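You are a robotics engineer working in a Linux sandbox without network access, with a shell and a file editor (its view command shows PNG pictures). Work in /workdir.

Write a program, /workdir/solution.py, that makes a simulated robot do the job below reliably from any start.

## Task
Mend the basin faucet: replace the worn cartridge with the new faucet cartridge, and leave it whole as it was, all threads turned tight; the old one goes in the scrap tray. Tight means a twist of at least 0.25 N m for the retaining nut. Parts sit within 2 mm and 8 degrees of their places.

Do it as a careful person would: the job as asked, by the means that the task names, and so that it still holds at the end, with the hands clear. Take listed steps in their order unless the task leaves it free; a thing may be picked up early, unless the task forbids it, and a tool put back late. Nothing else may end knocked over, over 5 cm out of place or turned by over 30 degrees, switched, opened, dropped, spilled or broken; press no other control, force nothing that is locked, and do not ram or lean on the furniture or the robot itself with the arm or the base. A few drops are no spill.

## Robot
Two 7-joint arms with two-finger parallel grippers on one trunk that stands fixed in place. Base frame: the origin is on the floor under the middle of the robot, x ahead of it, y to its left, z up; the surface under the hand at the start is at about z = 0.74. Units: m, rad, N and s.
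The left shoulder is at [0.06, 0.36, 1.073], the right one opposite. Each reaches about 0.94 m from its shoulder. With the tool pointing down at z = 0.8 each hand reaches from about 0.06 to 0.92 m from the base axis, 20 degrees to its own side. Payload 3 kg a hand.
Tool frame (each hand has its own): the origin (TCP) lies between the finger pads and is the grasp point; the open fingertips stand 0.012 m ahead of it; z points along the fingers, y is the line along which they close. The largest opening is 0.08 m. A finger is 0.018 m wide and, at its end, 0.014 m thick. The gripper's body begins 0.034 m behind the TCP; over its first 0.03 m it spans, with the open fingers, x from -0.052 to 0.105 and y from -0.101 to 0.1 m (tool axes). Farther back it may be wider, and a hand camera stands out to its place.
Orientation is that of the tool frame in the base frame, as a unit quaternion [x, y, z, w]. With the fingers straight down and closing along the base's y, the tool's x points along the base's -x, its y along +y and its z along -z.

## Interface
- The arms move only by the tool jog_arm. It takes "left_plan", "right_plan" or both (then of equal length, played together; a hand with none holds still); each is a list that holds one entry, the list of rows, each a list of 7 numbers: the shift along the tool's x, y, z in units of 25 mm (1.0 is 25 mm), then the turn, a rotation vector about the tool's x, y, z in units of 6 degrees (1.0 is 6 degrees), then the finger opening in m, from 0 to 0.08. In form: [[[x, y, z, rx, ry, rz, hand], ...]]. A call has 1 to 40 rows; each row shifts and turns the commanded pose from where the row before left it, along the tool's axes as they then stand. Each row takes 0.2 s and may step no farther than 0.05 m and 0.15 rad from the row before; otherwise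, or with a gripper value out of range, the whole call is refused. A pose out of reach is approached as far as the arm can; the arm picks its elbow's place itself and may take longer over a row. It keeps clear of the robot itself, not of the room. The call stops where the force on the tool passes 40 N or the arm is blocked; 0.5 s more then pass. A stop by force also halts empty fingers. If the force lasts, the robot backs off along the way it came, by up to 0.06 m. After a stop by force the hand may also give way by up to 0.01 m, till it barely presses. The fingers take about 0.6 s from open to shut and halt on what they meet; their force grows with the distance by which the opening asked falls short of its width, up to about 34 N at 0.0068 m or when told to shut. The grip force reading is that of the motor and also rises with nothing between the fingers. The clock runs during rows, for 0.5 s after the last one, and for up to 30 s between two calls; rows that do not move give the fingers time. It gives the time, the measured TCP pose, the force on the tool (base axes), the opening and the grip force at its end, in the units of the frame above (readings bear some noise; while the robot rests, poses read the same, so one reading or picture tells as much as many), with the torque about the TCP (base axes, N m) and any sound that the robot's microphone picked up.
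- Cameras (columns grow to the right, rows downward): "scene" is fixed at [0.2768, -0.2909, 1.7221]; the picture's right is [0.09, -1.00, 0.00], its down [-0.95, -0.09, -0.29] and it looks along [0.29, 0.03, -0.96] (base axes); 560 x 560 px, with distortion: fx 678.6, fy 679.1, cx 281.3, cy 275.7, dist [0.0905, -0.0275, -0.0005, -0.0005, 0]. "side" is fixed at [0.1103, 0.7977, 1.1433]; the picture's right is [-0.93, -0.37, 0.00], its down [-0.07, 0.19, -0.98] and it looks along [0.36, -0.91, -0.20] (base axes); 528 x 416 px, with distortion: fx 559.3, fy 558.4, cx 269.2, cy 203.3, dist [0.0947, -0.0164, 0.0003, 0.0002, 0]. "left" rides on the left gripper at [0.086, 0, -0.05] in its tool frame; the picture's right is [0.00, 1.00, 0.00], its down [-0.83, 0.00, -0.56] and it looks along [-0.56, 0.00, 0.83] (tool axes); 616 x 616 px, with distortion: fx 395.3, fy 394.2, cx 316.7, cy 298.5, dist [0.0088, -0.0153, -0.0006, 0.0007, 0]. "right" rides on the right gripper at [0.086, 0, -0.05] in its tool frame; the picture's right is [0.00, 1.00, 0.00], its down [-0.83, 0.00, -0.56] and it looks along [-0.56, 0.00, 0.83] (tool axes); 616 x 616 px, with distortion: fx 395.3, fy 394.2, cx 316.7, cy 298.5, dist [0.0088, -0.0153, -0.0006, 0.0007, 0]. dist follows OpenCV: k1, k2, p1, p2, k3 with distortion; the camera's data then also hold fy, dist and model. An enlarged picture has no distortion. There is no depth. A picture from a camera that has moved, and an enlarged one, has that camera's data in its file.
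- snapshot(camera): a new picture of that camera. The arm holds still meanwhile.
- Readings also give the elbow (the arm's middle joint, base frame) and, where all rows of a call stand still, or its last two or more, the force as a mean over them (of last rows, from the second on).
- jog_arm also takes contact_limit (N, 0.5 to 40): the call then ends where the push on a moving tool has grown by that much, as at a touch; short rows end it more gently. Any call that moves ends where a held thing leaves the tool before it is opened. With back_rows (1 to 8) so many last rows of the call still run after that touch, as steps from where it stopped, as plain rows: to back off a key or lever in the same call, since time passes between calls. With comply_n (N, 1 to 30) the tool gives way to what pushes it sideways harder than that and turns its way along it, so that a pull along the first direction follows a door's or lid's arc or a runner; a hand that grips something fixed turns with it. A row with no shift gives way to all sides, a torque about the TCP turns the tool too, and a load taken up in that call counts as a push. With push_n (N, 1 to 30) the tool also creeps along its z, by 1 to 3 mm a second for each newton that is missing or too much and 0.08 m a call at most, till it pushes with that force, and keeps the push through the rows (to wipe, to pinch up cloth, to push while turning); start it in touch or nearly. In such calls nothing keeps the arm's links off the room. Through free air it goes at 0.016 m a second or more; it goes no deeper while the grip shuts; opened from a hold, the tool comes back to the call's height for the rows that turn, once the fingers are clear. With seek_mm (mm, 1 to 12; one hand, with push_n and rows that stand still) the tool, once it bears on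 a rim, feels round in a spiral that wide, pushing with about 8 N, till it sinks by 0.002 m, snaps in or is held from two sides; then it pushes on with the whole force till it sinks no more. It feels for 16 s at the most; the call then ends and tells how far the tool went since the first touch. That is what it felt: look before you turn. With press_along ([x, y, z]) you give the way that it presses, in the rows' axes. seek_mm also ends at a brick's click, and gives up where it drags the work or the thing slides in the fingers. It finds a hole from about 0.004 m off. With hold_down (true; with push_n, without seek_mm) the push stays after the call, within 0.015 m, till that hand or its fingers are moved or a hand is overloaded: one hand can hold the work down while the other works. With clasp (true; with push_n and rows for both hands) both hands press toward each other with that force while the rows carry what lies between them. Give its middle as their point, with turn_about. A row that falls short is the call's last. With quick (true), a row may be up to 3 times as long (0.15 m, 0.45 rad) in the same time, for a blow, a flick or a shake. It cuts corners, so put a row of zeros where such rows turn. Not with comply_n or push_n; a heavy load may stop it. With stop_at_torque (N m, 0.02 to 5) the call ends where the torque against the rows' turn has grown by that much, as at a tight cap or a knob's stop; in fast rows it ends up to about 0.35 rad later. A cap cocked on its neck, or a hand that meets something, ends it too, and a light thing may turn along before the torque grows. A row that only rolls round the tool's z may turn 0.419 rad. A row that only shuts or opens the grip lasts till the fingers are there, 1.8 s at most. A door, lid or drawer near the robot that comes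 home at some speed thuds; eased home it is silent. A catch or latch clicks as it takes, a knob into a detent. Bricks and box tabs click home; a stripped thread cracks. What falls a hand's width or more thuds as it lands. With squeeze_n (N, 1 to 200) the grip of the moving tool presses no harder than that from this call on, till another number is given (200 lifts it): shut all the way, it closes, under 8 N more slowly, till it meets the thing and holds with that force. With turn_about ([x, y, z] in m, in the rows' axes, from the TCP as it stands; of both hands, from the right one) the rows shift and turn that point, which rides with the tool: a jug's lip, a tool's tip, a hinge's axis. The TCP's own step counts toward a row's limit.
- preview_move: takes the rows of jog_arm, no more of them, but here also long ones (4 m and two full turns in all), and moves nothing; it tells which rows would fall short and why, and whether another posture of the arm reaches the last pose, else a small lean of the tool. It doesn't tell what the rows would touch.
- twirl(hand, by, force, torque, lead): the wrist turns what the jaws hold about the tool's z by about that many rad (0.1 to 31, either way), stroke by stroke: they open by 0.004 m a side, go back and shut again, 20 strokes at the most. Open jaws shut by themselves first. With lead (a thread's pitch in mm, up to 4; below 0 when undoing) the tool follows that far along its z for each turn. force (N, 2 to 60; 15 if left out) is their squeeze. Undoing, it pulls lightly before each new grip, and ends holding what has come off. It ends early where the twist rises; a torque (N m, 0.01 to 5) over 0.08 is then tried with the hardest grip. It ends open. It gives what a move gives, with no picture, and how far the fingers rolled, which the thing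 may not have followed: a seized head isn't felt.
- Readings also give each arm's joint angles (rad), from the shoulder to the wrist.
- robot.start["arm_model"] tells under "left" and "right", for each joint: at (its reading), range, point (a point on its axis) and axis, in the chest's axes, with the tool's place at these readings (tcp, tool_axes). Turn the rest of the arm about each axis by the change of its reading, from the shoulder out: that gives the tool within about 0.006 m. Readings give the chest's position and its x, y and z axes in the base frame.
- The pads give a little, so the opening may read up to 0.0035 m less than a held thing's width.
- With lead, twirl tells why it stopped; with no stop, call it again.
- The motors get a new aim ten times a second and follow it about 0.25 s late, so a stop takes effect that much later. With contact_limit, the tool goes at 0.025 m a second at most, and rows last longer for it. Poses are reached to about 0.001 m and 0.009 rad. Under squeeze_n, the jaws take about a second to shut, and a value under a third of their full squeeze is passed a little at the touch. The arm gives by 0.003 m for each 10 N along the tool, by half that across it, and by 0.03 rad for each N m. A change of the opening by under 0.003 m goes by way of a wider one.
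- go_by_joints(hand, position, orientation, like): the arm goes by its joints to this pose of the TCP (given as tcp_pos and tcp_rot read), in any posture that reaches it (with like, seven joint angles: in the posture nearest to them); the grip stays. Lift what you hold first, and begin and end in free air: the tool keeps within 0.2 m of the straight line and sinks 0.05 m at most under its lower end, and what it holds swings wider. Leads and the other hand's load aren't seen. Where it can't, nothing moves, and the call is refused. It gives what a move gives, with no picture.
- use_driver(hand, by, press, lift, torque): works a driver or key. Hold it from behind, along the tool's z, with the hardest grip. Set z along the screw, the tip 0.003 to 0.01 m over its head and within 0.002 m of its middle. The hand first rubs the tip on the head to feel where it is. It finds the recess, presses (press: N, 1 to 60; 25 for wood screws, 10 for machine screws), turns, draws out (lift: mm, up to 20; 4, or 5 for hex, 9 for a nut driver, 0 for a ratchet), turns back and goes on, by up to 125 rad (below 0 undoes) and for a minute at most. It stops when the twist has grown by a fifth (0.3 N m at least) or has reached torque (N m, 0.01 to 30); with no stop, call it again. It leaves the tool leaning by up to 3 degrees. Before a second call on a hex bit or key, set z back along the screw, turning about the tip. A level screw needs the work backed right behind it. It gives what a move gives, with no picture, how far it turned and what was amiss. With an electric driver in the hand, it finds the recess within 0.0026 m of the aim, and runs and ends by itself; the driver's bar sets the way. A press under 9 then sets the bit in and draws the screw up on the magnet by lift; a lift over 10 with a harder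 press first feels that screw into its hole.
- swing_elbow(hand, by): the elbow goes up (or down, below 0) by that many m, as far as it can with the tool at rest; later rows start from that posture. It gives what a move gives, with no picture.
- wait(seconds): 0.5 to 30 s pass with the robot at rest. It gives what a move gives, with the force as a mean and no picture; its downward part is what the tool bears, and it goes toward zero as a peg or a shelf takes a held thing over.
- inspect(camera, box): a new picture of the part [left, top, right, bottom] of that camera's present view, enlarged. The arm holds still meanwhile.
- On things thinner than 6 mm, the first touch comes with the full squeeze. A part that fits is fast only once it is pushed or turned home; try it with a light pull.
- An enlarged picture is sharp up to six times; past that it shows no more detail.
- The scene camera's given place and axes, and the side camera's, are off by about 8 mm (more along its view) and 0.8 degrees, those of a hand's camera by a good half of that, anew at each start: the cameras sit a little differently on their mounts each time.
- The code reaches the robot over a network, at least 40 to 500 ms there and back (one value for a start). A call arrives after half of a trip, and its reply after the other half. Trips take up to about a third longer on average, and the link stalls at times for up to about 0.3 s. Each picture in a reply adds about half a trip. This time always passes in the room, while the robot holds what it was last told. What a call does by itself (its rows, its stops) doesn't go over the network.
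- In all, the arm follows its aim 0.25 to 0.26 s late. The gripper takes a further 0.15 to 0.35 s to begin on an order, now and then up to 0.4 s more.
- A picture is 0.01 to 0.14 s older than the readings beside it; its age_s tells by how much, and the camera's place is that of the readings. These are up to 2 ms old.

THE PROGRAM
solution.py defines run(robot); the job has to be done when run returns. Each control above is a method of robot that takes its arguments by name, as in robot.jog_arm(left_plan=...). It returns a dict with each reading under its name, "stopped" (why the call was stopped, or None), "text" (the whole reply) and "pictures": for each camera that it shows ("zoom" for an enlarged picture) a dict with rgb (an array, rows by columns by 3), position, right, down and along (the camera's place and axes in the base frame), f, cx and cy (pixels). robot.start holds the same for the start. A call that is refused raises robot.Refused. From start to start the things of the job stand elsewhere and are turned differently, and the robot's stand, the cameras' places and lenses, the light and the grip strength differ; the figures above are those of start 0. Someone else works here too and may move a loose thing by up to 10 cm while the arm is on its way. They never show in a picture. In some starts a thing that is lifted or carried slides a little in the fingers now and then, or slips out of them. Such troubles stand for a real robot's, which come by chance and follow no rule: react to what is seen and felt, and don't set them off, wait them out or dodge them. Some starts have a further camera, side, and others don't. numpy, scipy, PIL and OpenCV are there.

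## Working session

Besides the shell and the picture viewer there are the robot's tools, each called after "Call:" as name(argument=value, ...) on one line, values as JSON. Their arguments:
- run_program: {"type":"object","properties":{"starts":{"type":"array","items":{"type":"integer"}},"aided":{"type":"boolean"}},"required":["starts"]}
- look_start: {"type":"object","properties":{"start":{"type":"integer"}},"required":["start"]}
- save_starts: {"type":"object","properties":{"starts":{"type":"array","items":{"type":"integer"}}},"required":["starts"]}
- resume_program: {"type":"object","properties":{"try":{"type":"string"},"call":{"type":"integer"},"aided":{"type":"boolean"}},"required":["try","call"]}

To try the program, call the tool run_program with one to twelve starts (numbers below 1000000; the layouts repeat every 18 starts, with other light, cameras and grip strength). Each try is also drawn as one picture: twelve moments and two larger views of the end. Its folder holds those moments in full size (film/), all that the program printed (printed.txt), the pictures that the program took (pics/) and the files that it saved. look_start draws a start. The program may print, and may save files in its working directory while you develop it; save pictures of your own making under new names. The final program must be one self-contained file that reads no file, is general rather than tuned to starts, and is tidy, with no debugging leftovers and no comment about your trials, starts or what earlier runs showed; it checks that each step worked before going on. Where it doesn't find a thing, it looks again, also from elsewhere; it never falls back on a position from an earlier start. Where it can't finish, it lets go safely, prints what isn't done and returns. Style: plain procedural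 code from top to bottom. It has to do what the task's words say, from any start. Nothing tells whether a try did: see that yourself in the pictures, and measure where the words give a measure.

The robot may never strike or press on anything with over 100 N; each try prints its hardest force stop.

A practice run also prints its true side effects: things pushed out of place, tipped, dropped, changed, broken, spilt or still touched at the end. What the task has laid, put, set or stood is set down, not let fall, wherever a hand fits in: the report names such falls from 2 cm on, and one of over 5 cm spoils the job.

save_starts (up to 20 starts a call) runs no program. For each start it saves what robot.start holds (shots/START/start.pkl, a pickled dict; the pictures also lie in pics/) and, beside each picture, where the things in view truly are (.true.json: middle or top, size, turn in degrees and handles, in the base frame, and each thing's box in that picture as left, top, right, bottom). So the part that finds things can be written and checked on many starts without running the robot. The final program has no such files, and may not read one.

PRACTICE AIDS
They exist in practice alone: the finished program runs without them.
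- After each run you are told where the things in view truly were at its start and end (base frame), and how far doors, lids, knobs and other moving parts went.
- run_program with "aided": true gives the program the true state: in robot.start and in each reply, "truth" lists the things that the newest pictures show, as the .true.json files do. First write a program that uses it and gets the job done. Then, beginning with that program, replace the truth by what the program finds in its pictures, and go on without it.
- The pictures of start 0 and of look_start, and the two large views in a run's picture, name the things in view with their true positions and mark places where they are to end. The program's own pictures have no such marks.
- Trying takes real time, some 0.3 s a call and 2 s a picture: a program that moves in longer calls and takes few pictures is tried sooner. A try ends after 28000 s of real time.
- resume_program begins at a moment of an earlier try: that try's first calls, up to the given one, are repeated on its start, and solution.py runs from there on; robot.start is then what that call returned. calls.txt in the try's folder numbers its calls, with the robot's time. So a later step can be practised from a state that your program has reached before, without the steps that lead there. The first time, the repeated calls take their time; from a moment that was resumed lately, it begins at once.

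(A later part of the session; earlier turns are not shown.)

```bash
cd /workdir; ls; ls dev dev/p; wc -l dev/p/*.py dev/*.py; cat dev/p/a_head.py dev/p/b_cam.py
```

```text
dev
pics
runs
shots
solution.py
start0
dev:
base.py
calls.py
e1.py
e2.py
e3.py
e4.py
e5.py
e6.py
e7.py
e8.py
fake.py
geo.py
lib0.py
mont.py
mount0.npy
p
t_cal.py
t_col.py
t_dim.py
t_dots.py
t_ik.py
t_lever.py
t_map.py
t_park.py
x_aided1.py
x_aidlib.py
x_elbow.py
x_nut.py
z_dev.py

dev/p:
a_head.py
b_cam.py
c_move.py
d_map.py
e_faucet.py
g_handle.py
   95 dev/p/a_head.py
  118 dev/p/b_cam.py
  144 dev/p/c_move.py
  117 dev/p/d_map.py
  123 dev/p/e_faucet.py
   96 dev/p/g_handle.py
   10 dev/base.py
   11 dev/calls.py
   23 dev/e1.py
   38 dev/e2.py
   31 dev/e3.py
   38 dev/e4.py
   13 dev/e5.py
   33 dev/e6.py
   16 dev/e7.py
   22 dev/e8.py
   24 dev/fake.py
   23 dev/geo.py
   84 dev/lib0.py
   10 dev/mont.py
   21 dev/t_cal.py
   14 dev/t_col.py
   28 dev/t_dim.py
   12 dev/t_dots.py
   20 dev/t_ik.py
   27 dev/t_lever.py
   13 dev/t_map.py
   14 dev/t_park.py
  177 dev/x_aided1.py
   88 dev/x_aidlib.py
   20 dev/x_elbow.py
   24 dev/x_nut.py
   55 dev/z_dev.py
 1582 total
"""Replaces the cartridge of a basin faucet with one hand, guided by that hand's camera."""
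from types import SimpleNamespace

import cv2
import numpy as np
from scipy.optimize import least_squares, minimize
from scipy.spatial.transform import Rotation

UP = np.array([0.0, 0.0, 1.0])
FINGERTIP = 0.012
WRIST_RANGE = 1.9
ELBOW_ROOM = 0.035
DOT_GAP, DOT_RADIUS = 0.006, 0.0025
HUB_HEIGHT = 0.0247
LEVER_SEAT, NUT_SEAT, CARTRIDGE_SEAT = 0.124, 0.087, 0.070
THREAD_PITCH = 0.0015
TIGHT = 0.45
CELL, MAP_SIZE = 0.004, 280


class GiveUp(Exception):
    """The job cannot go on."""


class Slipped(Exception):
    """The part has left the fingers, or no longer sits well in them."""


# ---------------------------------------------------------------- shapes
# A thing is a list of convex solids. Its origin is the middle of its foot, x points to its front, z up.

def drum(radius, bottom, top, top_radius=None):
    angles = np.linspace(0, 2 * np.pi, 32, endpoint=False)
    return np.array([[r * np.cos(a), r * np.sin(a), z]
                     for r, z in ((radius, bottom), (top_radius or radius, top)) for a in angles])


def block(xs, ys, zs, rise=0.0):
    return np.array([[x, y, z + rise * (x == xs[1])] for x in xs for y in ys for z in zs])


def thing(name, solids, **more):
    return SimpleNamespace(name=name, solids=solids, position=None, axes=np.eye(3), **more)


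def make_things(job):
    job.faucet = thing("faucet", [
        block((-0.041, 0.041), (-0.073, 0.073), (0, 0.018)), block((-0.012, 0.012), (-0.091, 0.091), (0, 0.006)),
        drum(0.026, 0, 0.084), drum(0.0215, 0.084, 0.093),
        block((0.02, 0.114), (-0.012, 0.012), (0.045, 0.069), 0.012)])
    job.tray = thing("scrap tray", [
        block((-0.075, 0.075), (-0.06, 0.06), (0, 0.004)),
        *[block((-0.075, 0.075), (0.056 * side, 0.06 * side), (0, 0.035)) for side in (-1, 1)],
        *[block((0.071 * side, 0.075 * side), (-0.06, 0.06), (0, 0.035)) for side in (-1, 1)]])
    job.lever = thing("lever", [
        drum(0.021, 0, 0.016), drum(0.021, 0.016, HUB_HEIGHT, 0.012),
        block((0.012, 0.082), (-0.0105, 0.0105), (0.017, 0.022), 0.0095)],
        seat=LEVER_SEAT, hold=0.014, width=0.042, opening=0.066, radius=0.021, middle=0.012)
    job.nut = thing("nut", [drum(0.027, 0, 0.024)],
                    seat=NUT_SEAT, hold=0.018, width=0.054, opening=0.076, radius=0.027, middle=0.012)
    job.old, job.new = [thing(name, [
        drum(0.0175, 0, 0.04), drum(0.012, 0.04, 0.05), block((-0.0045, 0.0045), (-0.0045, 0.0045), (0.05, 0.066)),
        block((0.017, 0.0205), (-0.003, 0.003), (0.016, 0.038))],
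        seat=CARTRIDGE_SEAT, hold=0.063, width=0.009, opening=0.03, radius=0.0175, middle=0.024)
        for name in ("worn cartridge", "new cartridge")]
    job.parts = [job.lever, job.nut, job.old, job.new]


def placed(solids, position, axes):
    return [position + solid @ axes.T for solid in solids]


def heading(yaw):
    return np.array([np.cos(yaw), np.sin(yaw), 0.0])


def yaw_of(direction):
    return np.arctan2(direction[1], direction[0])


def wrap(angle):
    return (angle + np.pi) % (2 * np.pi) - np.pi


def turned(rotation_vector):
    return Rotation.from_rotvec(rotation_vector).as_matrix()


def turn_between(axes, other_axes):
    return Rotation.from_matrix(axes.T @ other_axes).as_rotvec()


def downward(yaw, pitch=0.0):
    """Tool axes: fingers down, the camera looking toward yaw. Pitch above 0 leans the fingers that way."""
    return Rotation.from_euler("ZY", [yaw, np.pi - pitch]).as_matrix()


# ---------------------------------------------------------------- pictures

def as_view(picture):
    """A picture as an ideal pinhole view."""
    f, cx, cy = picture["f"], picture["cx"], picture["cy"]
    rgb = np.ascontiguousarray(picture["rgb"])
    if "dist" in picture:
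        lens = np.array([[f, 0, cx], [0, picture.get("fy", f), cy], [0, 0, 1.0]])
        ideal = np.array([[f, 0, cx], [0, f, cy], [0, 0, 1.0]])
        rgb = cv2.undistort(rgb, lens, np.array(picture["dist"], float), None, ideal)
    axes = np.array([picture["right"], picture["down"], picture["along"]], float)
    return SimpleNamespace(rgb=rgb, f=f, centre=np.array([cx, cy], float), axes=axes,
                           position=np.array(picture["position"], float))


def corrected(view, mount):
    """The view with its camera shifted and turned on its mount."""
    result = SimpleNamespace(**vars(view))
    result.position = view.position + mount[:3] @ view.axes
    result.axes = turned(mount[3:]) @ view.axes
    return result


def project(view, points):
    local = (np.asarray(points) - view.position) @ view.axes.T
    return view.centre + view.f * local[..., :2] / np.maximum(local[..., 2:], 1e-3)


def at_height(view, pixels, z):
    """Where the rays through the pixels meet the level z."""
    flat = (np.asarray(pixels, float) - view.centre) / view.f
    rays = flat @ view.axes[:2] + view.axes[2]
    return view.position + rays * (z - view.position[2]) / np.minimum(rays[..., 2:], -0.02)


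def scale_at(view, point):
    """Pixels to the metre at that point."""
    return view.f / max((point - view.position) @ view.axes[2], 0.02)


def dot_pairs(view, scale):
    """Red and blue dots side by side, clearest first, as (clearness, red pixel, blue pixel)."""
    logs = np.log(view.rgb.astype(np.float32) + 12)
    radius = DOT_RADIUS * scale
    size = 2 * int(radius) + 3
    found = []
    for tint in (logs[..., 0] - logs[..., 1], logs[..., 2] - (logs[..., 0] + logs[..., 1]) / 2):
        blob = cv2.GaussianBlur(tint, (0, 0), 0.55 * radius) - cv2.GaussianBlur(tint, (0, 0), 1.6 * radius)
        rows, columns = np.nonzero((blob == cv2.dilate(blob, np.ones((size, size)))) & (blob > 0.06))
        best = np.argsort(-blob[rows, columns])[:300]
        found.append((tint, np.c_[columns, rows][best], blob[rows, columns][best]))
    (red, reds, red_strength), (blue, blues, blue_strength) = found
    gaps = np.linalg.norm(reds[:, None] - blues[None], axis=2) / (DOT_GAP * scale)
    ring = np.exp(1j * np.linspace(0, 2 * np.pi, 24, endpoint=False))
    pairs = []
    for i, j in zip(*np.nonzero((gaps > 0.45) & (gaps < 1.6))):
        one, other = complex(*reds[i]), complex(*blues[j])
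        around = (one + other) / 2 + (other - one) * (1.35 * ring.real + 0.85j * ring.imag)
        around = np.c_[around.real, around.imag]
        if around.min() < 1 or (around > np.array(red.shape[::-1]) - 2).any():
            continue
        red_ground, blue_ground = sample(red, around), sample(blue, around)
        clearness = min(red[reds[i][1], reds[i][0]] - np.percentile(red_ground, 90),
                        blue[blues[j][1], blues[j][0]] - np.percentile(blue_ground, 90))
        clearness -= red_ground.std() + blue_ground.std()
        if clearness > 0.08:
            pairs.append((clearness, blob_middle(red - np.median(red_ground), reds[i], radius),
                          blob_middle(blue - np.median(blue_ground), blues[j], radius)))
    return sorted(pairs, key=lambda pair: -pair[0])


def sample(image, pixels):
    pixels = np.asarray(pixels, np.float32)
    flat = pixels.reshape(-1, 1, 2)
    values = [cv2.remap(image, flat[i:i + 30000], None, cv2.INTER_LINEAR, borderMode=cv2.BORDER_REPLICATE)
              for i in range(0, len(flat), 30000)]
    return np.concatenate(values).reshape(pixels.shape[:-1] + image.shape[2:])


def blob_middle(tint, pixel, radius):
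    steps = np.linspace(-1.5, 1.5, 31) * radius
    offsets = np.stack(np.meshgrid(steps, steps), -1).reshape(-1, 2)
    offsets = offsets[np.linalg.norm(offsets, axis=1) <= 1.5 * radius]
    middle = np.array(pixel, float)
    for _ in range(4):
        values = sample(tint, middle + offsets)
        weights = np.clip(values / max(np.percentile(values, 92), 1e-3), 0.3, 0.7) - 0.3
        middle = middle + weights @ offsets / max(weights.sum(), 1e-6)
    return middle


def look(job, camera=None):
    view = as_view(job.robot.snapshot(camera=camera or job.hand)["pictures"][camera or job.hand])
    return view if camera else corrected(view, job.mount)


def tints(view):
    """Redness and blueness of each pixel, whatever its brightness."""
    logs = np.log(cv2.GaussianBlur(view.rgb.astype(np.float32), (0, 0), 0.8) + 6)
    return logs[..., [0, 2]] - logs[..., [1]]


def shade(job, view, colour):
    """How surely each pixel has that colour, from 0 to 1."""
    red, blue = np.moveaxis(tints(view), 2, 0)
    if colour == "table":
        excess = 0.11 - np.hypot(red - job.table_tint[0], blue - job.table_tint[1])
        return np.clip(0.5 + excess / 0.08, 0, 1)
    excess = {"red": np.minimum(red - 0.45, blue + 0.35),
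              "blue": blue - red - 0.55,
              "brass": np.minimum(-blue - 0.55, np.minimum(red, 0.6 - red) + 0.1)}[colour]
    return np.clip(0.5 + excess / 0.3, 0, 1)


def in_picture(view, pixels):
    return ((pixels > 2) & (pixels < np.array(view.rgb.shape[1::-1]) - 3)).all(-1)
```

```bash
cd /workdir; cat dev/p/c_move.py dev/p/d_map.py
```

```text
# ---------------------------------------------------------------- moving

def reading(job, name):
    return np.array(job.last[job.hand + "_" + name])


def tool_pose(job):
    return reading(job, "tcp_pos"), Rotation.from_quat(reading(job, "tcp_rot")).as_matrix()


def use_hand(job, hand):
    job.hand = hand
    job.aim, job.aim_axes = tool_pose(job)
    job.opening = float(np.clip(reading(job, "grip_width"), 0, 0.08))


def rows_between(start, start_axes, end, end_axes, opening, step, turn_step):
    """Rows along a straight line, eased in and out."""
    turn = turn_between(start_axes, end_axes)
    count = max(1, int(np.ceil(max(np.linalg.norm(end - start) / step, np.linalg.norm(turn) / turn_step))))
    shares = np.ones(count)
    if np.linalg.norm(end - start) > 0.012 and step > 0.006:
        shares = np.r_[0.4, np.ones(max(count - 1, 1)), 0.5, 0.15]
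    rows, axes = [], start_axes
    for share in shares / shares.sum():
        rows.append([*(axes.T @ (end - start) * share / 0.025), *(turn * share / np.radians(6)), opening])
        axes = axes @ turned(turn * share)
    return rows


def jog(job, rows, **options):
    """Plays rows and keeps track of the commanded pose; tells why they were stopped, or None."""
    for first in range(0, len(rows), 40):
        batch = [[float(value) for value in row] for row in rows[first:first + 40]]
        job.last = job.robot.jog_arm(**{job.hand + "_plan": [batch]}, **options)
        for row in batch:
            job.aim = job.aim + job.aim_axes @ np.array(row[:3]) * 0.025
            job.aim_axes = job.aim_axes @ turned(np.array(row[3:6]) * np.radians(6))
        position, axes = tool_pose(job)
        astray = np.linalg.norm(position - job.aim) > 0.003 or np.abs(axes - job.aim_axes).max() > 0.025
        if job.last["stopped"] or astray or "push_n" in options:
            job.aim, job.aim_axes = position, axes
        if job.held and reading(job, "grip_width") < job.held_width - 0.005:
            raise Slipped
        if job.last["stopped"]:
            return job.last["stopped"]
    return None


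def move(job, *poses, step=0.035, turn_step=0.14, **options):
    """Straight lines through the poses, each (position, axes)."""
    rows, start, start_axes = [], job.aim, job.aim_axes
    for end, end_axes in poses:
        rows += rows_between(start, start_axes, end, end_axes, job.opening, step, turn_step)
        start, start_axes = end, end_axes
    return jog(job, rows, **options)


def shift(job, by, **options):
    return move(job, (job.aim + by, job.aim_axes), **options)


def settle(job, position, axes):
    """Goes to a pose near by and corrects what the arm falls short of it."""
    move(job, (position, axes), step=0.01)
    for _ in range(3):
        now, now_axes = tool_pose(job)
        turn = turn_between(now_axes, axes)
        if np.linalg.norm((position - now)[:2]) < 0.0006 and np.linalg.norm(turn) < 0.012:
            break
        move(job, (job.aim + 0.8 * (position - now), job.aim_axes @ turned(0.8 * turn)), step=0.002)


def set_fingers(job, opening):
    job.opening = opening
    jog(job, [[0, 0, 0, 0, 0, 0, opening]])
    return float(reading(job, "grip_width"))


def lower_to(job, z, force=4.0, step=0.003):
    """Goes straight down until something is touched or z is reached; tells whether it touched."""
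    return bool(shift(job, UP * (z - job.aim[2]), step=step, contact_limit=force))


def shoulder(job, hand):
    start = job.robot.start
    return start["chest position"] + np.array(start["arm_model"][hand]["point"][1]) @ start["chest axes"]


def arm_at(job, angles):
    """How far the elbow stands out beyond the shoulder at these joint angles, and the tool's Jacobian."""
    model = job.robot.start["arm_model"][job.hand]
    rotation, offset, points, axes = np.eye(3), np.zeros(3), [], []
    for point, axis, change in zip(model["point"], model["axis"], angles - model["at"]):
        points.append(rotation @ point + offset)
        axes.append(rotation @ axis)
        turn = turned(axes[-1] * change)
        rotation, offset = turn @ rotation, turn @ (offset - points[-1]) + points[-1]
    levers = np.cross(axes, rotation @ model["tcp"] + offset - points)
    chest = np.array(job.robot.start["chest axes"])
    return (points[3][1] - points[0][1]) * np.sign(points[0][1]), np.hstack([levers @ chest, axes @ chest]).T


def elbow_swing(job, angles, poses):
    """How far the elbow will stand out at the most on the way through the poses."""
    start, start_axes, most = job.aim, job.aim_axes, arm_at(job, angles)[0]
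    for end, end_axes in poses:
        change = np.r_[end - start, start_axes @ turn_between(start_axes, end_axes)]
        count = 1 + int(np.linalg.norm(change[:3]) / 0.025 + np.linalg.norm(change[3:]) / 0.25)
        for _ in range(count):
            angles = angles + np.linalg.pinv(arm_at(job, angles)[1], 0.01) @ change / count
        most = max(most, arm_at(job, angles)[0])
        start, start_axes = end, end_axes
    return most


def keep_elbow_in(job, poses):
    """In free air: shifts the elbow so that on the coming way it keeps off what stands beside the robot."""
    now = reading(job, "joint angles")
    best = elbow_swing(job, now, poses), now
    if best[0] <= ELBOW_ROOM:
        return
    for side in (-1, 1):
        angles = now
        for _ in range(7):
            idle = np.linalg.svd(arm_at(job, angles)[1])[2][-1]
            angles = angles + 0.12 * side * np.sign(idle[0]) * idle
            swing = max(elbow_swing(job, angles, poses), ELBOW_ROOM - 0.012)
            if swing < best[0] - 0.002:
                best = swing, angles
    if best[1] is not now:
        job.last = job.robot.go_by_joints(hand=job.hand, position=job.aim.tolist(), like=best[1].tolist(),
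                                          orientation=Rotation.from_matrix(job.aim_axes).as_quat().tolist())
        job.aim, job.aim_axes = tool_pose(job)


def fly(job, *poses, step=0.035):
    """A move through free air, which nothing should stop."""
    keep_elbow_in(job, [*poses, (poses[-1][0] - 0.04 * UP, poses[-1][1])])
    stopped = move(job, *poses, step=step)
    if stopped:
        raise GiveUp("the arm was stopped on its way: " + stopped)


# ---------------------------------------------------------------- room on the table

def cells(job, points):
    return (np.asarray(points)[..., :2] - job.corner) / CELL


def map_table(job, views):
    """Heights of what stands about: space is empty where some picture shows the table through it."""
    levels = np.arange(0, 0.28, 0.01)
    grid = job.corner + CELL * np.stack(np.meshgrid(np.arange(MAP_SIZE), np.arange(MAP_SIZE)), -1)
    empty = np.zeros((len(levels), MAP_SIZE, MAP_SIZE), bool)
    bare = np.zeros((MAP_SIZE, MAP_SIZE), np.uint8)
    for view in views:
        table = shade(job, view, "table") > 0.5
        clear = table | (shade(job, view, "red") > 0.5) | (shade(job, view, "blue") > 0.5)
        masks = cv2.morphologyEx(np.uint8(np.dstack([table, clear])), cv2.MORPH_CLOSE, np.ones((5, 5)))
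        masks = cv2.morphologyEx(masks, cv2.MORPH_OPEN, np.ones((11, 11)))
        for index, level in enumerate(levels):
            points = np.dstack([grid, np.full(bare.shape, job.table + level)])
            seen = cv2.remap(masks, np.float32(project(view, points)), None, cv2.INTER_NEAREST)
            empty[index] |= seen[..., 1] > 0
            if index == 0:
                bare |= seen[..., 0]
    _, labels, stats, _ = cv2.connectedComponentsWithStats(cv2.morphologyEx(bare, cv2.MORPH_OPEN, np.ones((5, 5))))
    bare = np.uint8(labels == 1 + stats[1:, cv2.CC_STAT_AREA].argmax())
    top = cv2.fillConvexPoly(np.zeros_like(bare), cv2.convexHull(cv2.findNonZero(bare)), 1)
    job.edge_distance = cv2.distanceTransform(top, cv2.DIST_L2, 5) * CELL
    heights = np.float32(np.where(empty.any(0), levels[empty.argmax(0)], levels[-1]))
    depth = cv2.distanceTransform(np.uint8(heights > 0), cv2.DIST_L2, 5) * CELL
    heights = np.minimum(heights, np.maximum(0.088, 2 * depth))
    faucet = footprint(job, placed(job.faucet.solids, job.faucet.position, job.faucet.axes))
    heights[(job.edge_distance < 0.02) | (cv2.dilate(faucet, np.ones((9, 9))) > 0)] = 0
    beside_robot = (grid - shoulder(job, job.hand)[:2]) @ job.outward[:2] > 0.15
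    heights[(job.edge_distance == 0) & beside_robot] = 0.15
    job.heights = cv2.morphologyEx(heights, cv2.MORPH_OPEN, np.ones((3, 3)))


def footprint(job, solids):
    heights = np.zeros((MAP_SIZE, MAP_SIZE), np.float32)
    for solid in solids:
        outline = cv2.convexHull(np.int32(np.round(cells(job, solid))))
        top = float(solid[:, 2].max() - job.table)
        heights = np.maximum(heights, cv2.fillConvexPoly(np.zeros_like(heights), outline, top))
    return heights


def height_map(job, spread, without=()):
    """Heights of all things but those named and the held one, each widened by spread."""
    solids = []
    for item in (job.faucet, job.tray, *job.parts):
        if item.position is not None and all(item is not other for other in (job.held, *without)):
            solids += placed(item.solids, item.position, item.axes)
    size = 2 * round(spread / CELL) + 1
    return cv2.dilate(np.maximum(job.heights, footprint(job, solids)),
                      cv2.getStructuringElement(cv2.MORPH_ELLIPSE, (size, size)))


def lattice(xs, ys, zs):
    return np.stack(np.meshgrid(xs, ys, zs), -1).reshape(-1, 3)


def hand_points(opening):
    """Points on the side of the hand that may meet something, in tool axes."""
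    points = [lattice(np.linspace(-0.052, 0.105, 17), np.linspace(-0.101, 0.101, 21), [-0.034]),
              lattice([-0.06, 0.11], np.linspace(-0.101, 0.101, 11), [-0.064, -0.1])]
    for z, thickness in ((FINGERTIP, 0.014), (-0.008, 0.017), (-0.022, 0.024)):
        ys = opening / 2 + np.linspace(0, thickness, 3)
        points.append(lattice([-0.009, 0, 0.009], np.r_[ys, -ys], [z]))
    return np.vstack(points)


def part_points(part, position, axes):
    """Points all over a part."""
    points = []
    for solid in placed(part.solids, position, axes):
        half = len(solid) // 2
        points += [solid[:half] + share * (solid[half:] - solid[:half]) for share in np.linspace(0, 1, 7)]
    return np.vstack(points)


def map_value(job, grid, points):
    index = np.clip(np.int32(np.round(cells(job, points))), 0, MAP_SIZE - 1)
    return grid[index[..., 1], index[..., 0]]


def clearance(job, heights, points, position, axes):
    """How far these points of the tool are above whatever is under them."""
    points = position + points @ axes.T
    return (points[:, 2] - job.table - map_value(job, heights, points)).min()


def travel(job, goal, axes):
    """Goes to the goal, or to the lowest safe place above it. What it holds stays as low as it can."""
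    heights = height_map(job, 0.012)
    points = hand_points(job.held_width if job.held else job.opening)
    if job.held:
        points = np.vstack([points, part_points(job.held, *job.in_hand)])
    neutral = downward(job.neutral)
    first, last = turn_between(neutral, job.aim_axes), turn_between(neutral, axes)
    count = 2 + int(max(np.linalg.norm((goal - job.aim)[:2]) / 0.008, np.linalg.norm(last - first) / 0.07))
    path = [(job.aim + share * (goal - job.aim), neutral @ turned(first + share * (last - first)))
            for share in np.linspace(0, 1, count)]
    floors = np.array([pose[0][2] - clearance(job, heights, points, *pose) + 0.012 for pose in path])
    floors[0], floors[-1] = max(floors[0], job.aim[2]), max(floors[-1], goal[2])
    levels = np.minimum(np.maximum.accumulate(floors), np.maximum.accumulate(floors[::-1])[::-1])
    levels = np.maximum(levels[1:], levels[:-1]) if job.held else np.full(count - 1, floors.max())
    poses, begin = [], 0
    for end in range(1, count):
        if end in (count // 2, count - 1) and np.linalg.norm(last - first) > 2 or end == count - 1 \
                or np.ptp(levels[begin:end + 1]) > 0.015:
            level = levels[begin:end].max()
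            poses += [(np.r_[path[i][0][:2], level], path[i][1]) for i in (begin, end)]
            begin = end
    poses.append((np.r_[goal[:2], floors[-1]], axes))
    fly(job, *poses, step=0.022 if job.held else 0.035)
```

```bash
cd /workdir; cat dev/p/e_faucet.py dev/p/g_handle.py
```

```text
# ---------------------------------------------------------------- the faucet

def draw_back(job, hand):
    """Takes a hand up and back toward its shoulder."""
    use_hand(job, hand)
    home = shoulder(job, hand)
    high = np.r_[job.aim[:2], max(job.aim[2], home[2] + 0.08)]
    fly(job, (high, job.aim_axes), (home * [1, 1, 0] + 0.33 * heading(yaw_of(high - home)) + high * UP, job.aim_axes))


def spot_lever(job, camera, picture):
    """The middle and yaw of the red and blue dots on the lever, checked in an enlarged picture; or None."""
    level = job.table + LEVER_SEAT + HUB_HEIGHT
    view = as_view(picture)
    for _, red, blue in dot_pairs(view, scale_at(view, at_height(view, view.centre, level)))[:4]:
        guess = at_height(view, (red + blue) / 2, level)
        half = max(45, 0.04 * scale_at(view, guess))
        u, v = np.clip((red + blue) / 2, half, np.array(view.rgb.shape[1::-1]) - half)
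        reply = job.robot.inspect(camera=camera, box=[int(u - half), int(v - half), int(u + half), int(v + half)])
        close = as_view(reply["pictures"]["zoom"])
        for _, red, blue in dot_pairs(close, scale_at(close, guess))[:1]:
            red, blue = at_height(close, [red, blue], level)
            if abs(np.linalg.norm(red - blue) / DOT_GAP - 1) < 0.2:
                return (red + blue) / 2, yaw_of(red - blue) - np.pi / 2
    return None


def find_faucet(job):
    found = spot_lever(job, "scene", job.robot.start["pictures"]["scene"])
    if not found:
        for hand in ("left", "right"):
            draw_back(job, hand)
        found = spot_lever(job, "scene", job.robot.snapshot(camera="scene")["pictures"]["scene"])
    for hand, inward in (("left", -1), ("right", 1)):
        for reach, bearing in ((0.36, 0), (0.52, 0), (0.42, 0.5 * inward)):
            if not found:
                use_hand(job, hand)
                place = shoulder(job, hand) * [1, 1, 0] + reach * heading(bearing) + UP * (job.table + 0.36)
                fly(job, (place, downward(bearing)))
                found = spot_lever(job, hand, job.robot.snapshot(camera=hand)["pictures"][hand])
                draw_back(job, hand)
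    if not found:
        raise GiveUp("the faucet was not found")
    job.top, job.yaw = found
    hand, idle = sorted(("left", "right"), key=lambda side: np.linalg.norm(shoulder(job, side) - job.top))
    draw_back(job, idle)
    use_hand(job, hand)
    job.neutral = yaw_of(job.top - shoulder(job, hand))
    job.outward = heading(job.neutral + (np.pi / 2 if hand == "left" else -np.pi / 2))


def fit_camera(job, sights, height_doubt):
    """Solves for the camera's error on its mount and the lever's dots, from pictures of them from several sides."""
    def misfit(x):
        dots = x[6:9] + np.outer([0.5, -0.5], heading(x[9] + np.pi / 2)) * DOT_GAP
        errors = [(project(corrected(view, x[:6]), dots) - pixels) / scale_at(view, job.top) / 0.0001
                  for view, pixels in sights]
        return np.r_[np.ravel(errors), x[:3] / 0.005, x[3:6] / 0.008, (x[8] - job.top[2]) / height_doubt]

    x = least_squares(misfit, np.r_[job.mount, job.top, job.yaw], x_scale=0.001, loss="soft_l1", f_scale=2).x
    job.mount, job.top, job.yaw = x[:6], x[6:9], x[9]


def measure_faucet(job):
    """Looks at the lever from several sides and touches it. Gives the pictures."""
    views, sights = [], []
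    job.opening = 0.08
    over = job.top - 0.02 * heading(job.yaw)
    fly(job, (np.r_[over[:2], max(job.aim[2], over[2] + 0.15)], downward(job.yaw)))
    for ahead, height, turn in ((-0.01, 0.11, 0), (0, 0.08, -1.1), (0, 0.05, -1.1), (-0.03, 0.05, 0),
                                (0, 0.05, 1.1), (0, 0.08, 1.1)):
        yaw = job.neutral + np.clip(wrap(job.yaw - job.neutral) + turn, -WRIST_RANGE, WRIST_RANGE)
        fly(job, (job.top + ahead * heading(job.yaw) + height * UP, downward(yaw)))
        view = as_view(job.robot.snapshot(camera=job.hand)["pictures"][job.hand])
        views.append(view)
        scale = scale_at(view, job.top)
        for _, red, blue in dot_pairs(view, scale):
            if np.linalg.norm(red - project(corrected(view, job.mount), job.top)) < 0.04 * scale:
                sights.append((view, np.array([red, blue])))
                fit_camera(job, sights, 0.01)
                break
    if len(sights) < 4:
        raise GiveUp("the lever's dots were not seen from near")
    job.opening = 0
    fly(job, (job.top + 0.035 * UP, downward(job.yaw)))
    if not lower_to(job, job.top[2] - 0.012, force=3, step=0.002):
        raise GiveUp("the lever was not felt")
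    job.top[2] = tool_pose(job)[0][2] - FINGERTIP
    shift(job, 0.04 * UP)
    fit_camera(job, sights, 0.0001)
    job.table = job.top[2] - LEVER_SEAT - HUB_HEIGHT
    job.corner = job.top[:2] - CELL * MAP_SIZE / 2
    job.faucet.position, job.faucet.axes = np.r_[job.top[:2], job.table], turned(UP * (job.yaw + np.pi))
    for part in (job.lever, job.nut, job.old):
        seat(job, part)
    return [corrected(view, job.mount) for view in views]


def seat(job, part):
    part.position, part.axes = job.faucet.position + UP * part.seat, job.faucet.axes


def survey(job):
    """Pictures of the table in front of the faucet and beside it."""
    views = []
    job.opening = 0.08
    for inward in (-0.02, 0.2):
        side = heading(job.yaw + np.pi / 2) * np.sign(heading(job.yaw + np.pi / 2) @ -job.outward)
        place = job.faucet.position - 0.15 * heading(job.yaw) + inward * side + 0.28 * UP
        fly(job, (np.r_[job.aim[:2], place[2]], job.aim_axes), (place, downward(job.yaw)))
        views.append(look(job))
    return views


def learn_table_colour(job, views):
    values = []
    around = job.faucet.position + lattice(np.linspace(0.05, 0.2, 20), np.linspace(-0.2, 0.2, 40), [0]) @ job.faucet.axes.T
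    for view in views:
        pixels = project(view, around)
        values.append(sample(tints(view), pixels[in_picture(view, pixels)]))
    job.table_tint = np.median(np.vstack(values), axis=0)


# ---------------------------------------------------------------- taking and setting down

def wrist_yaws(job, step=np.radians(10)):
    return job.neutral + np.arange(-WRIST_RANGE, WRIST_RANGE + 1e-6, step)


def within_wrist(job, yaw):
    return abs(wrap(yaw - job.neutral)) <= WRIST_RANGE


def front_yaw(part):
    """The hand's yaw that has the camera over the part's front."""
    return yaw_of(-part.axes[:, 0])


def close_on(job, part, width):
    """Shuts the fingers; tells whether they hold the part."""
    found = set_fingers(job, 0)
    if not width - 0.004 < found < width + 0.002:
        set_fingers(job, part.opening)
        return False
    position, axes = tool_pose(job)
    job.held, job.held_width = part, found
    job.in_hand = axes.T @ (part.position - position), axes.T @ part.axes
    return True


def release(job, opening):
    part, job.held = job.held, None
    position, axes = tool_pose(job)
    part.position, part.axes = position + axes @ job.in_hand[0], axes @ job.in_hand[1]
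    set_fingers(job, opening)


def grip_upright(job, part, yaw):
    """Comes down on a part that stands where it is thought to be, and grips it."""
    point, axes = part.position + UP * part.hold, downward(yaw)
    job.opening = part.opening
    travel(job, point + 0.03 * UP, axes)
    settle(job, point + 0.03 * UP, axes)
    if lower_to(job, point[2], force=5, step=0.005):
        shift(job, 0.03 * UP)
        return False
    return close_on(job, part, part.width)


def parking_places(job, part):
    """Free places for a part and the hand around it, best first, as rows of cost, x, y and the hand's yaw."""
    scrap = footprint(job, placed([drum(0.035, 0, 0.075)], job.tray.position, np.eye(3)))
    heights = np.maximum(height_map(job, 0.012, without=[part]), scrap)
    body = part_points(part, -UP * part.hold, np.eye(3))[::3] * [1, -1, -1]
    points = np.vstack([hand_points(part.opening), body])
    spots = job.faucet.position + lattice(*[np.arange(-0.32, 0.321, 0.008)] * 2, [0])
    offsets, edge = spots - job.faucet.position, map_value(job, job.edge_distance, spots)
    costs = (np.linalg.norm(offsets, axis=1) + 5 * np.maximum(offsets @ job.outward - 0.1, 0)
             + 2 * np.maximum(0.07 - edge, 0) + 5 * np.maximum(offsets @ heading(job.yaw) + 0.03, 0))
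    usable = (map_value(job, heights, spots) == 0) & (edge > 0.038) & (costs < 0.6)
    spots, costs = spots[usable], costs[usable]
    places = []
    for yaw in wrist_yaws(job):
        world = spots[:, None] + UP * part.hold + points @ downward(yaw).T
        free = (world[..., 2] - job.table - map_value(job, heights, world) > -0.001).all(1)
        free &= (map_value(job, job.edge_distance, world[:, -len(body):]) > 0.005).all(1)
        places += [(cost + 0.015 * (yaw - job.neutral) ** 2, *spot[:2], yaw)
                   for cost, spot in zip(costs[free], spots[free])]
    if not places:
        raise GiveUp("no room was found for the " + part.name)
    return np.array(sorted(places))


def lever_place(job):
    """A parking place for the lever that leaves a good one for the nut."""
    levers, nuts = parking_places(job, job.lever)[:3000], parking_places(job, job.nut)[:3000]
    nut_and_fingers = nuts[:, None, 1:3] + [[-0.045], [0], [0.045]] * np.c_[-np.sin(nuts[:, 3]), np.cos(nuts[:, 3])][:, None]
    totals = []
    for cost, x, y, yaw in levers:
        handle = -heading(yaw)[:2]
        offsets = nut_and_fingers - [x, y]
        gaps = np.linalg.norm(offsets - np.clip(offsets @ handle, 0, 0.08)[..., None] * handle, axis=2)
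        totals.append(cost + nuts[(gaps > [0.048, 0.066, 0.048]).all(1), 0].min(initial=1.0))
    return levers[np.argmin(totals)]


def set_down(job, position, yaw):
    """Stands the held part with its foot at the position, and takes the hand up from it."""
    part, axes = job.held, downward(yaw)
    goal = position - axes @ job.in_hand[0]
    travel(job, goal + 0.012 * UP, axes)
    if job.aim[2] > goal[2] + 0.02:
        shift(job, UP * (goal[2] + 0.015 - job.aim[2]), step=0.005, contact_limit=5)
    if not lower_to(job, goal[2] - 0.006):
        raise GiveUp("the " + part.name + " found nothing to stand on")
    release(job, part.opening)
    shift(job, 0.04 * UP, step=0.015)
```

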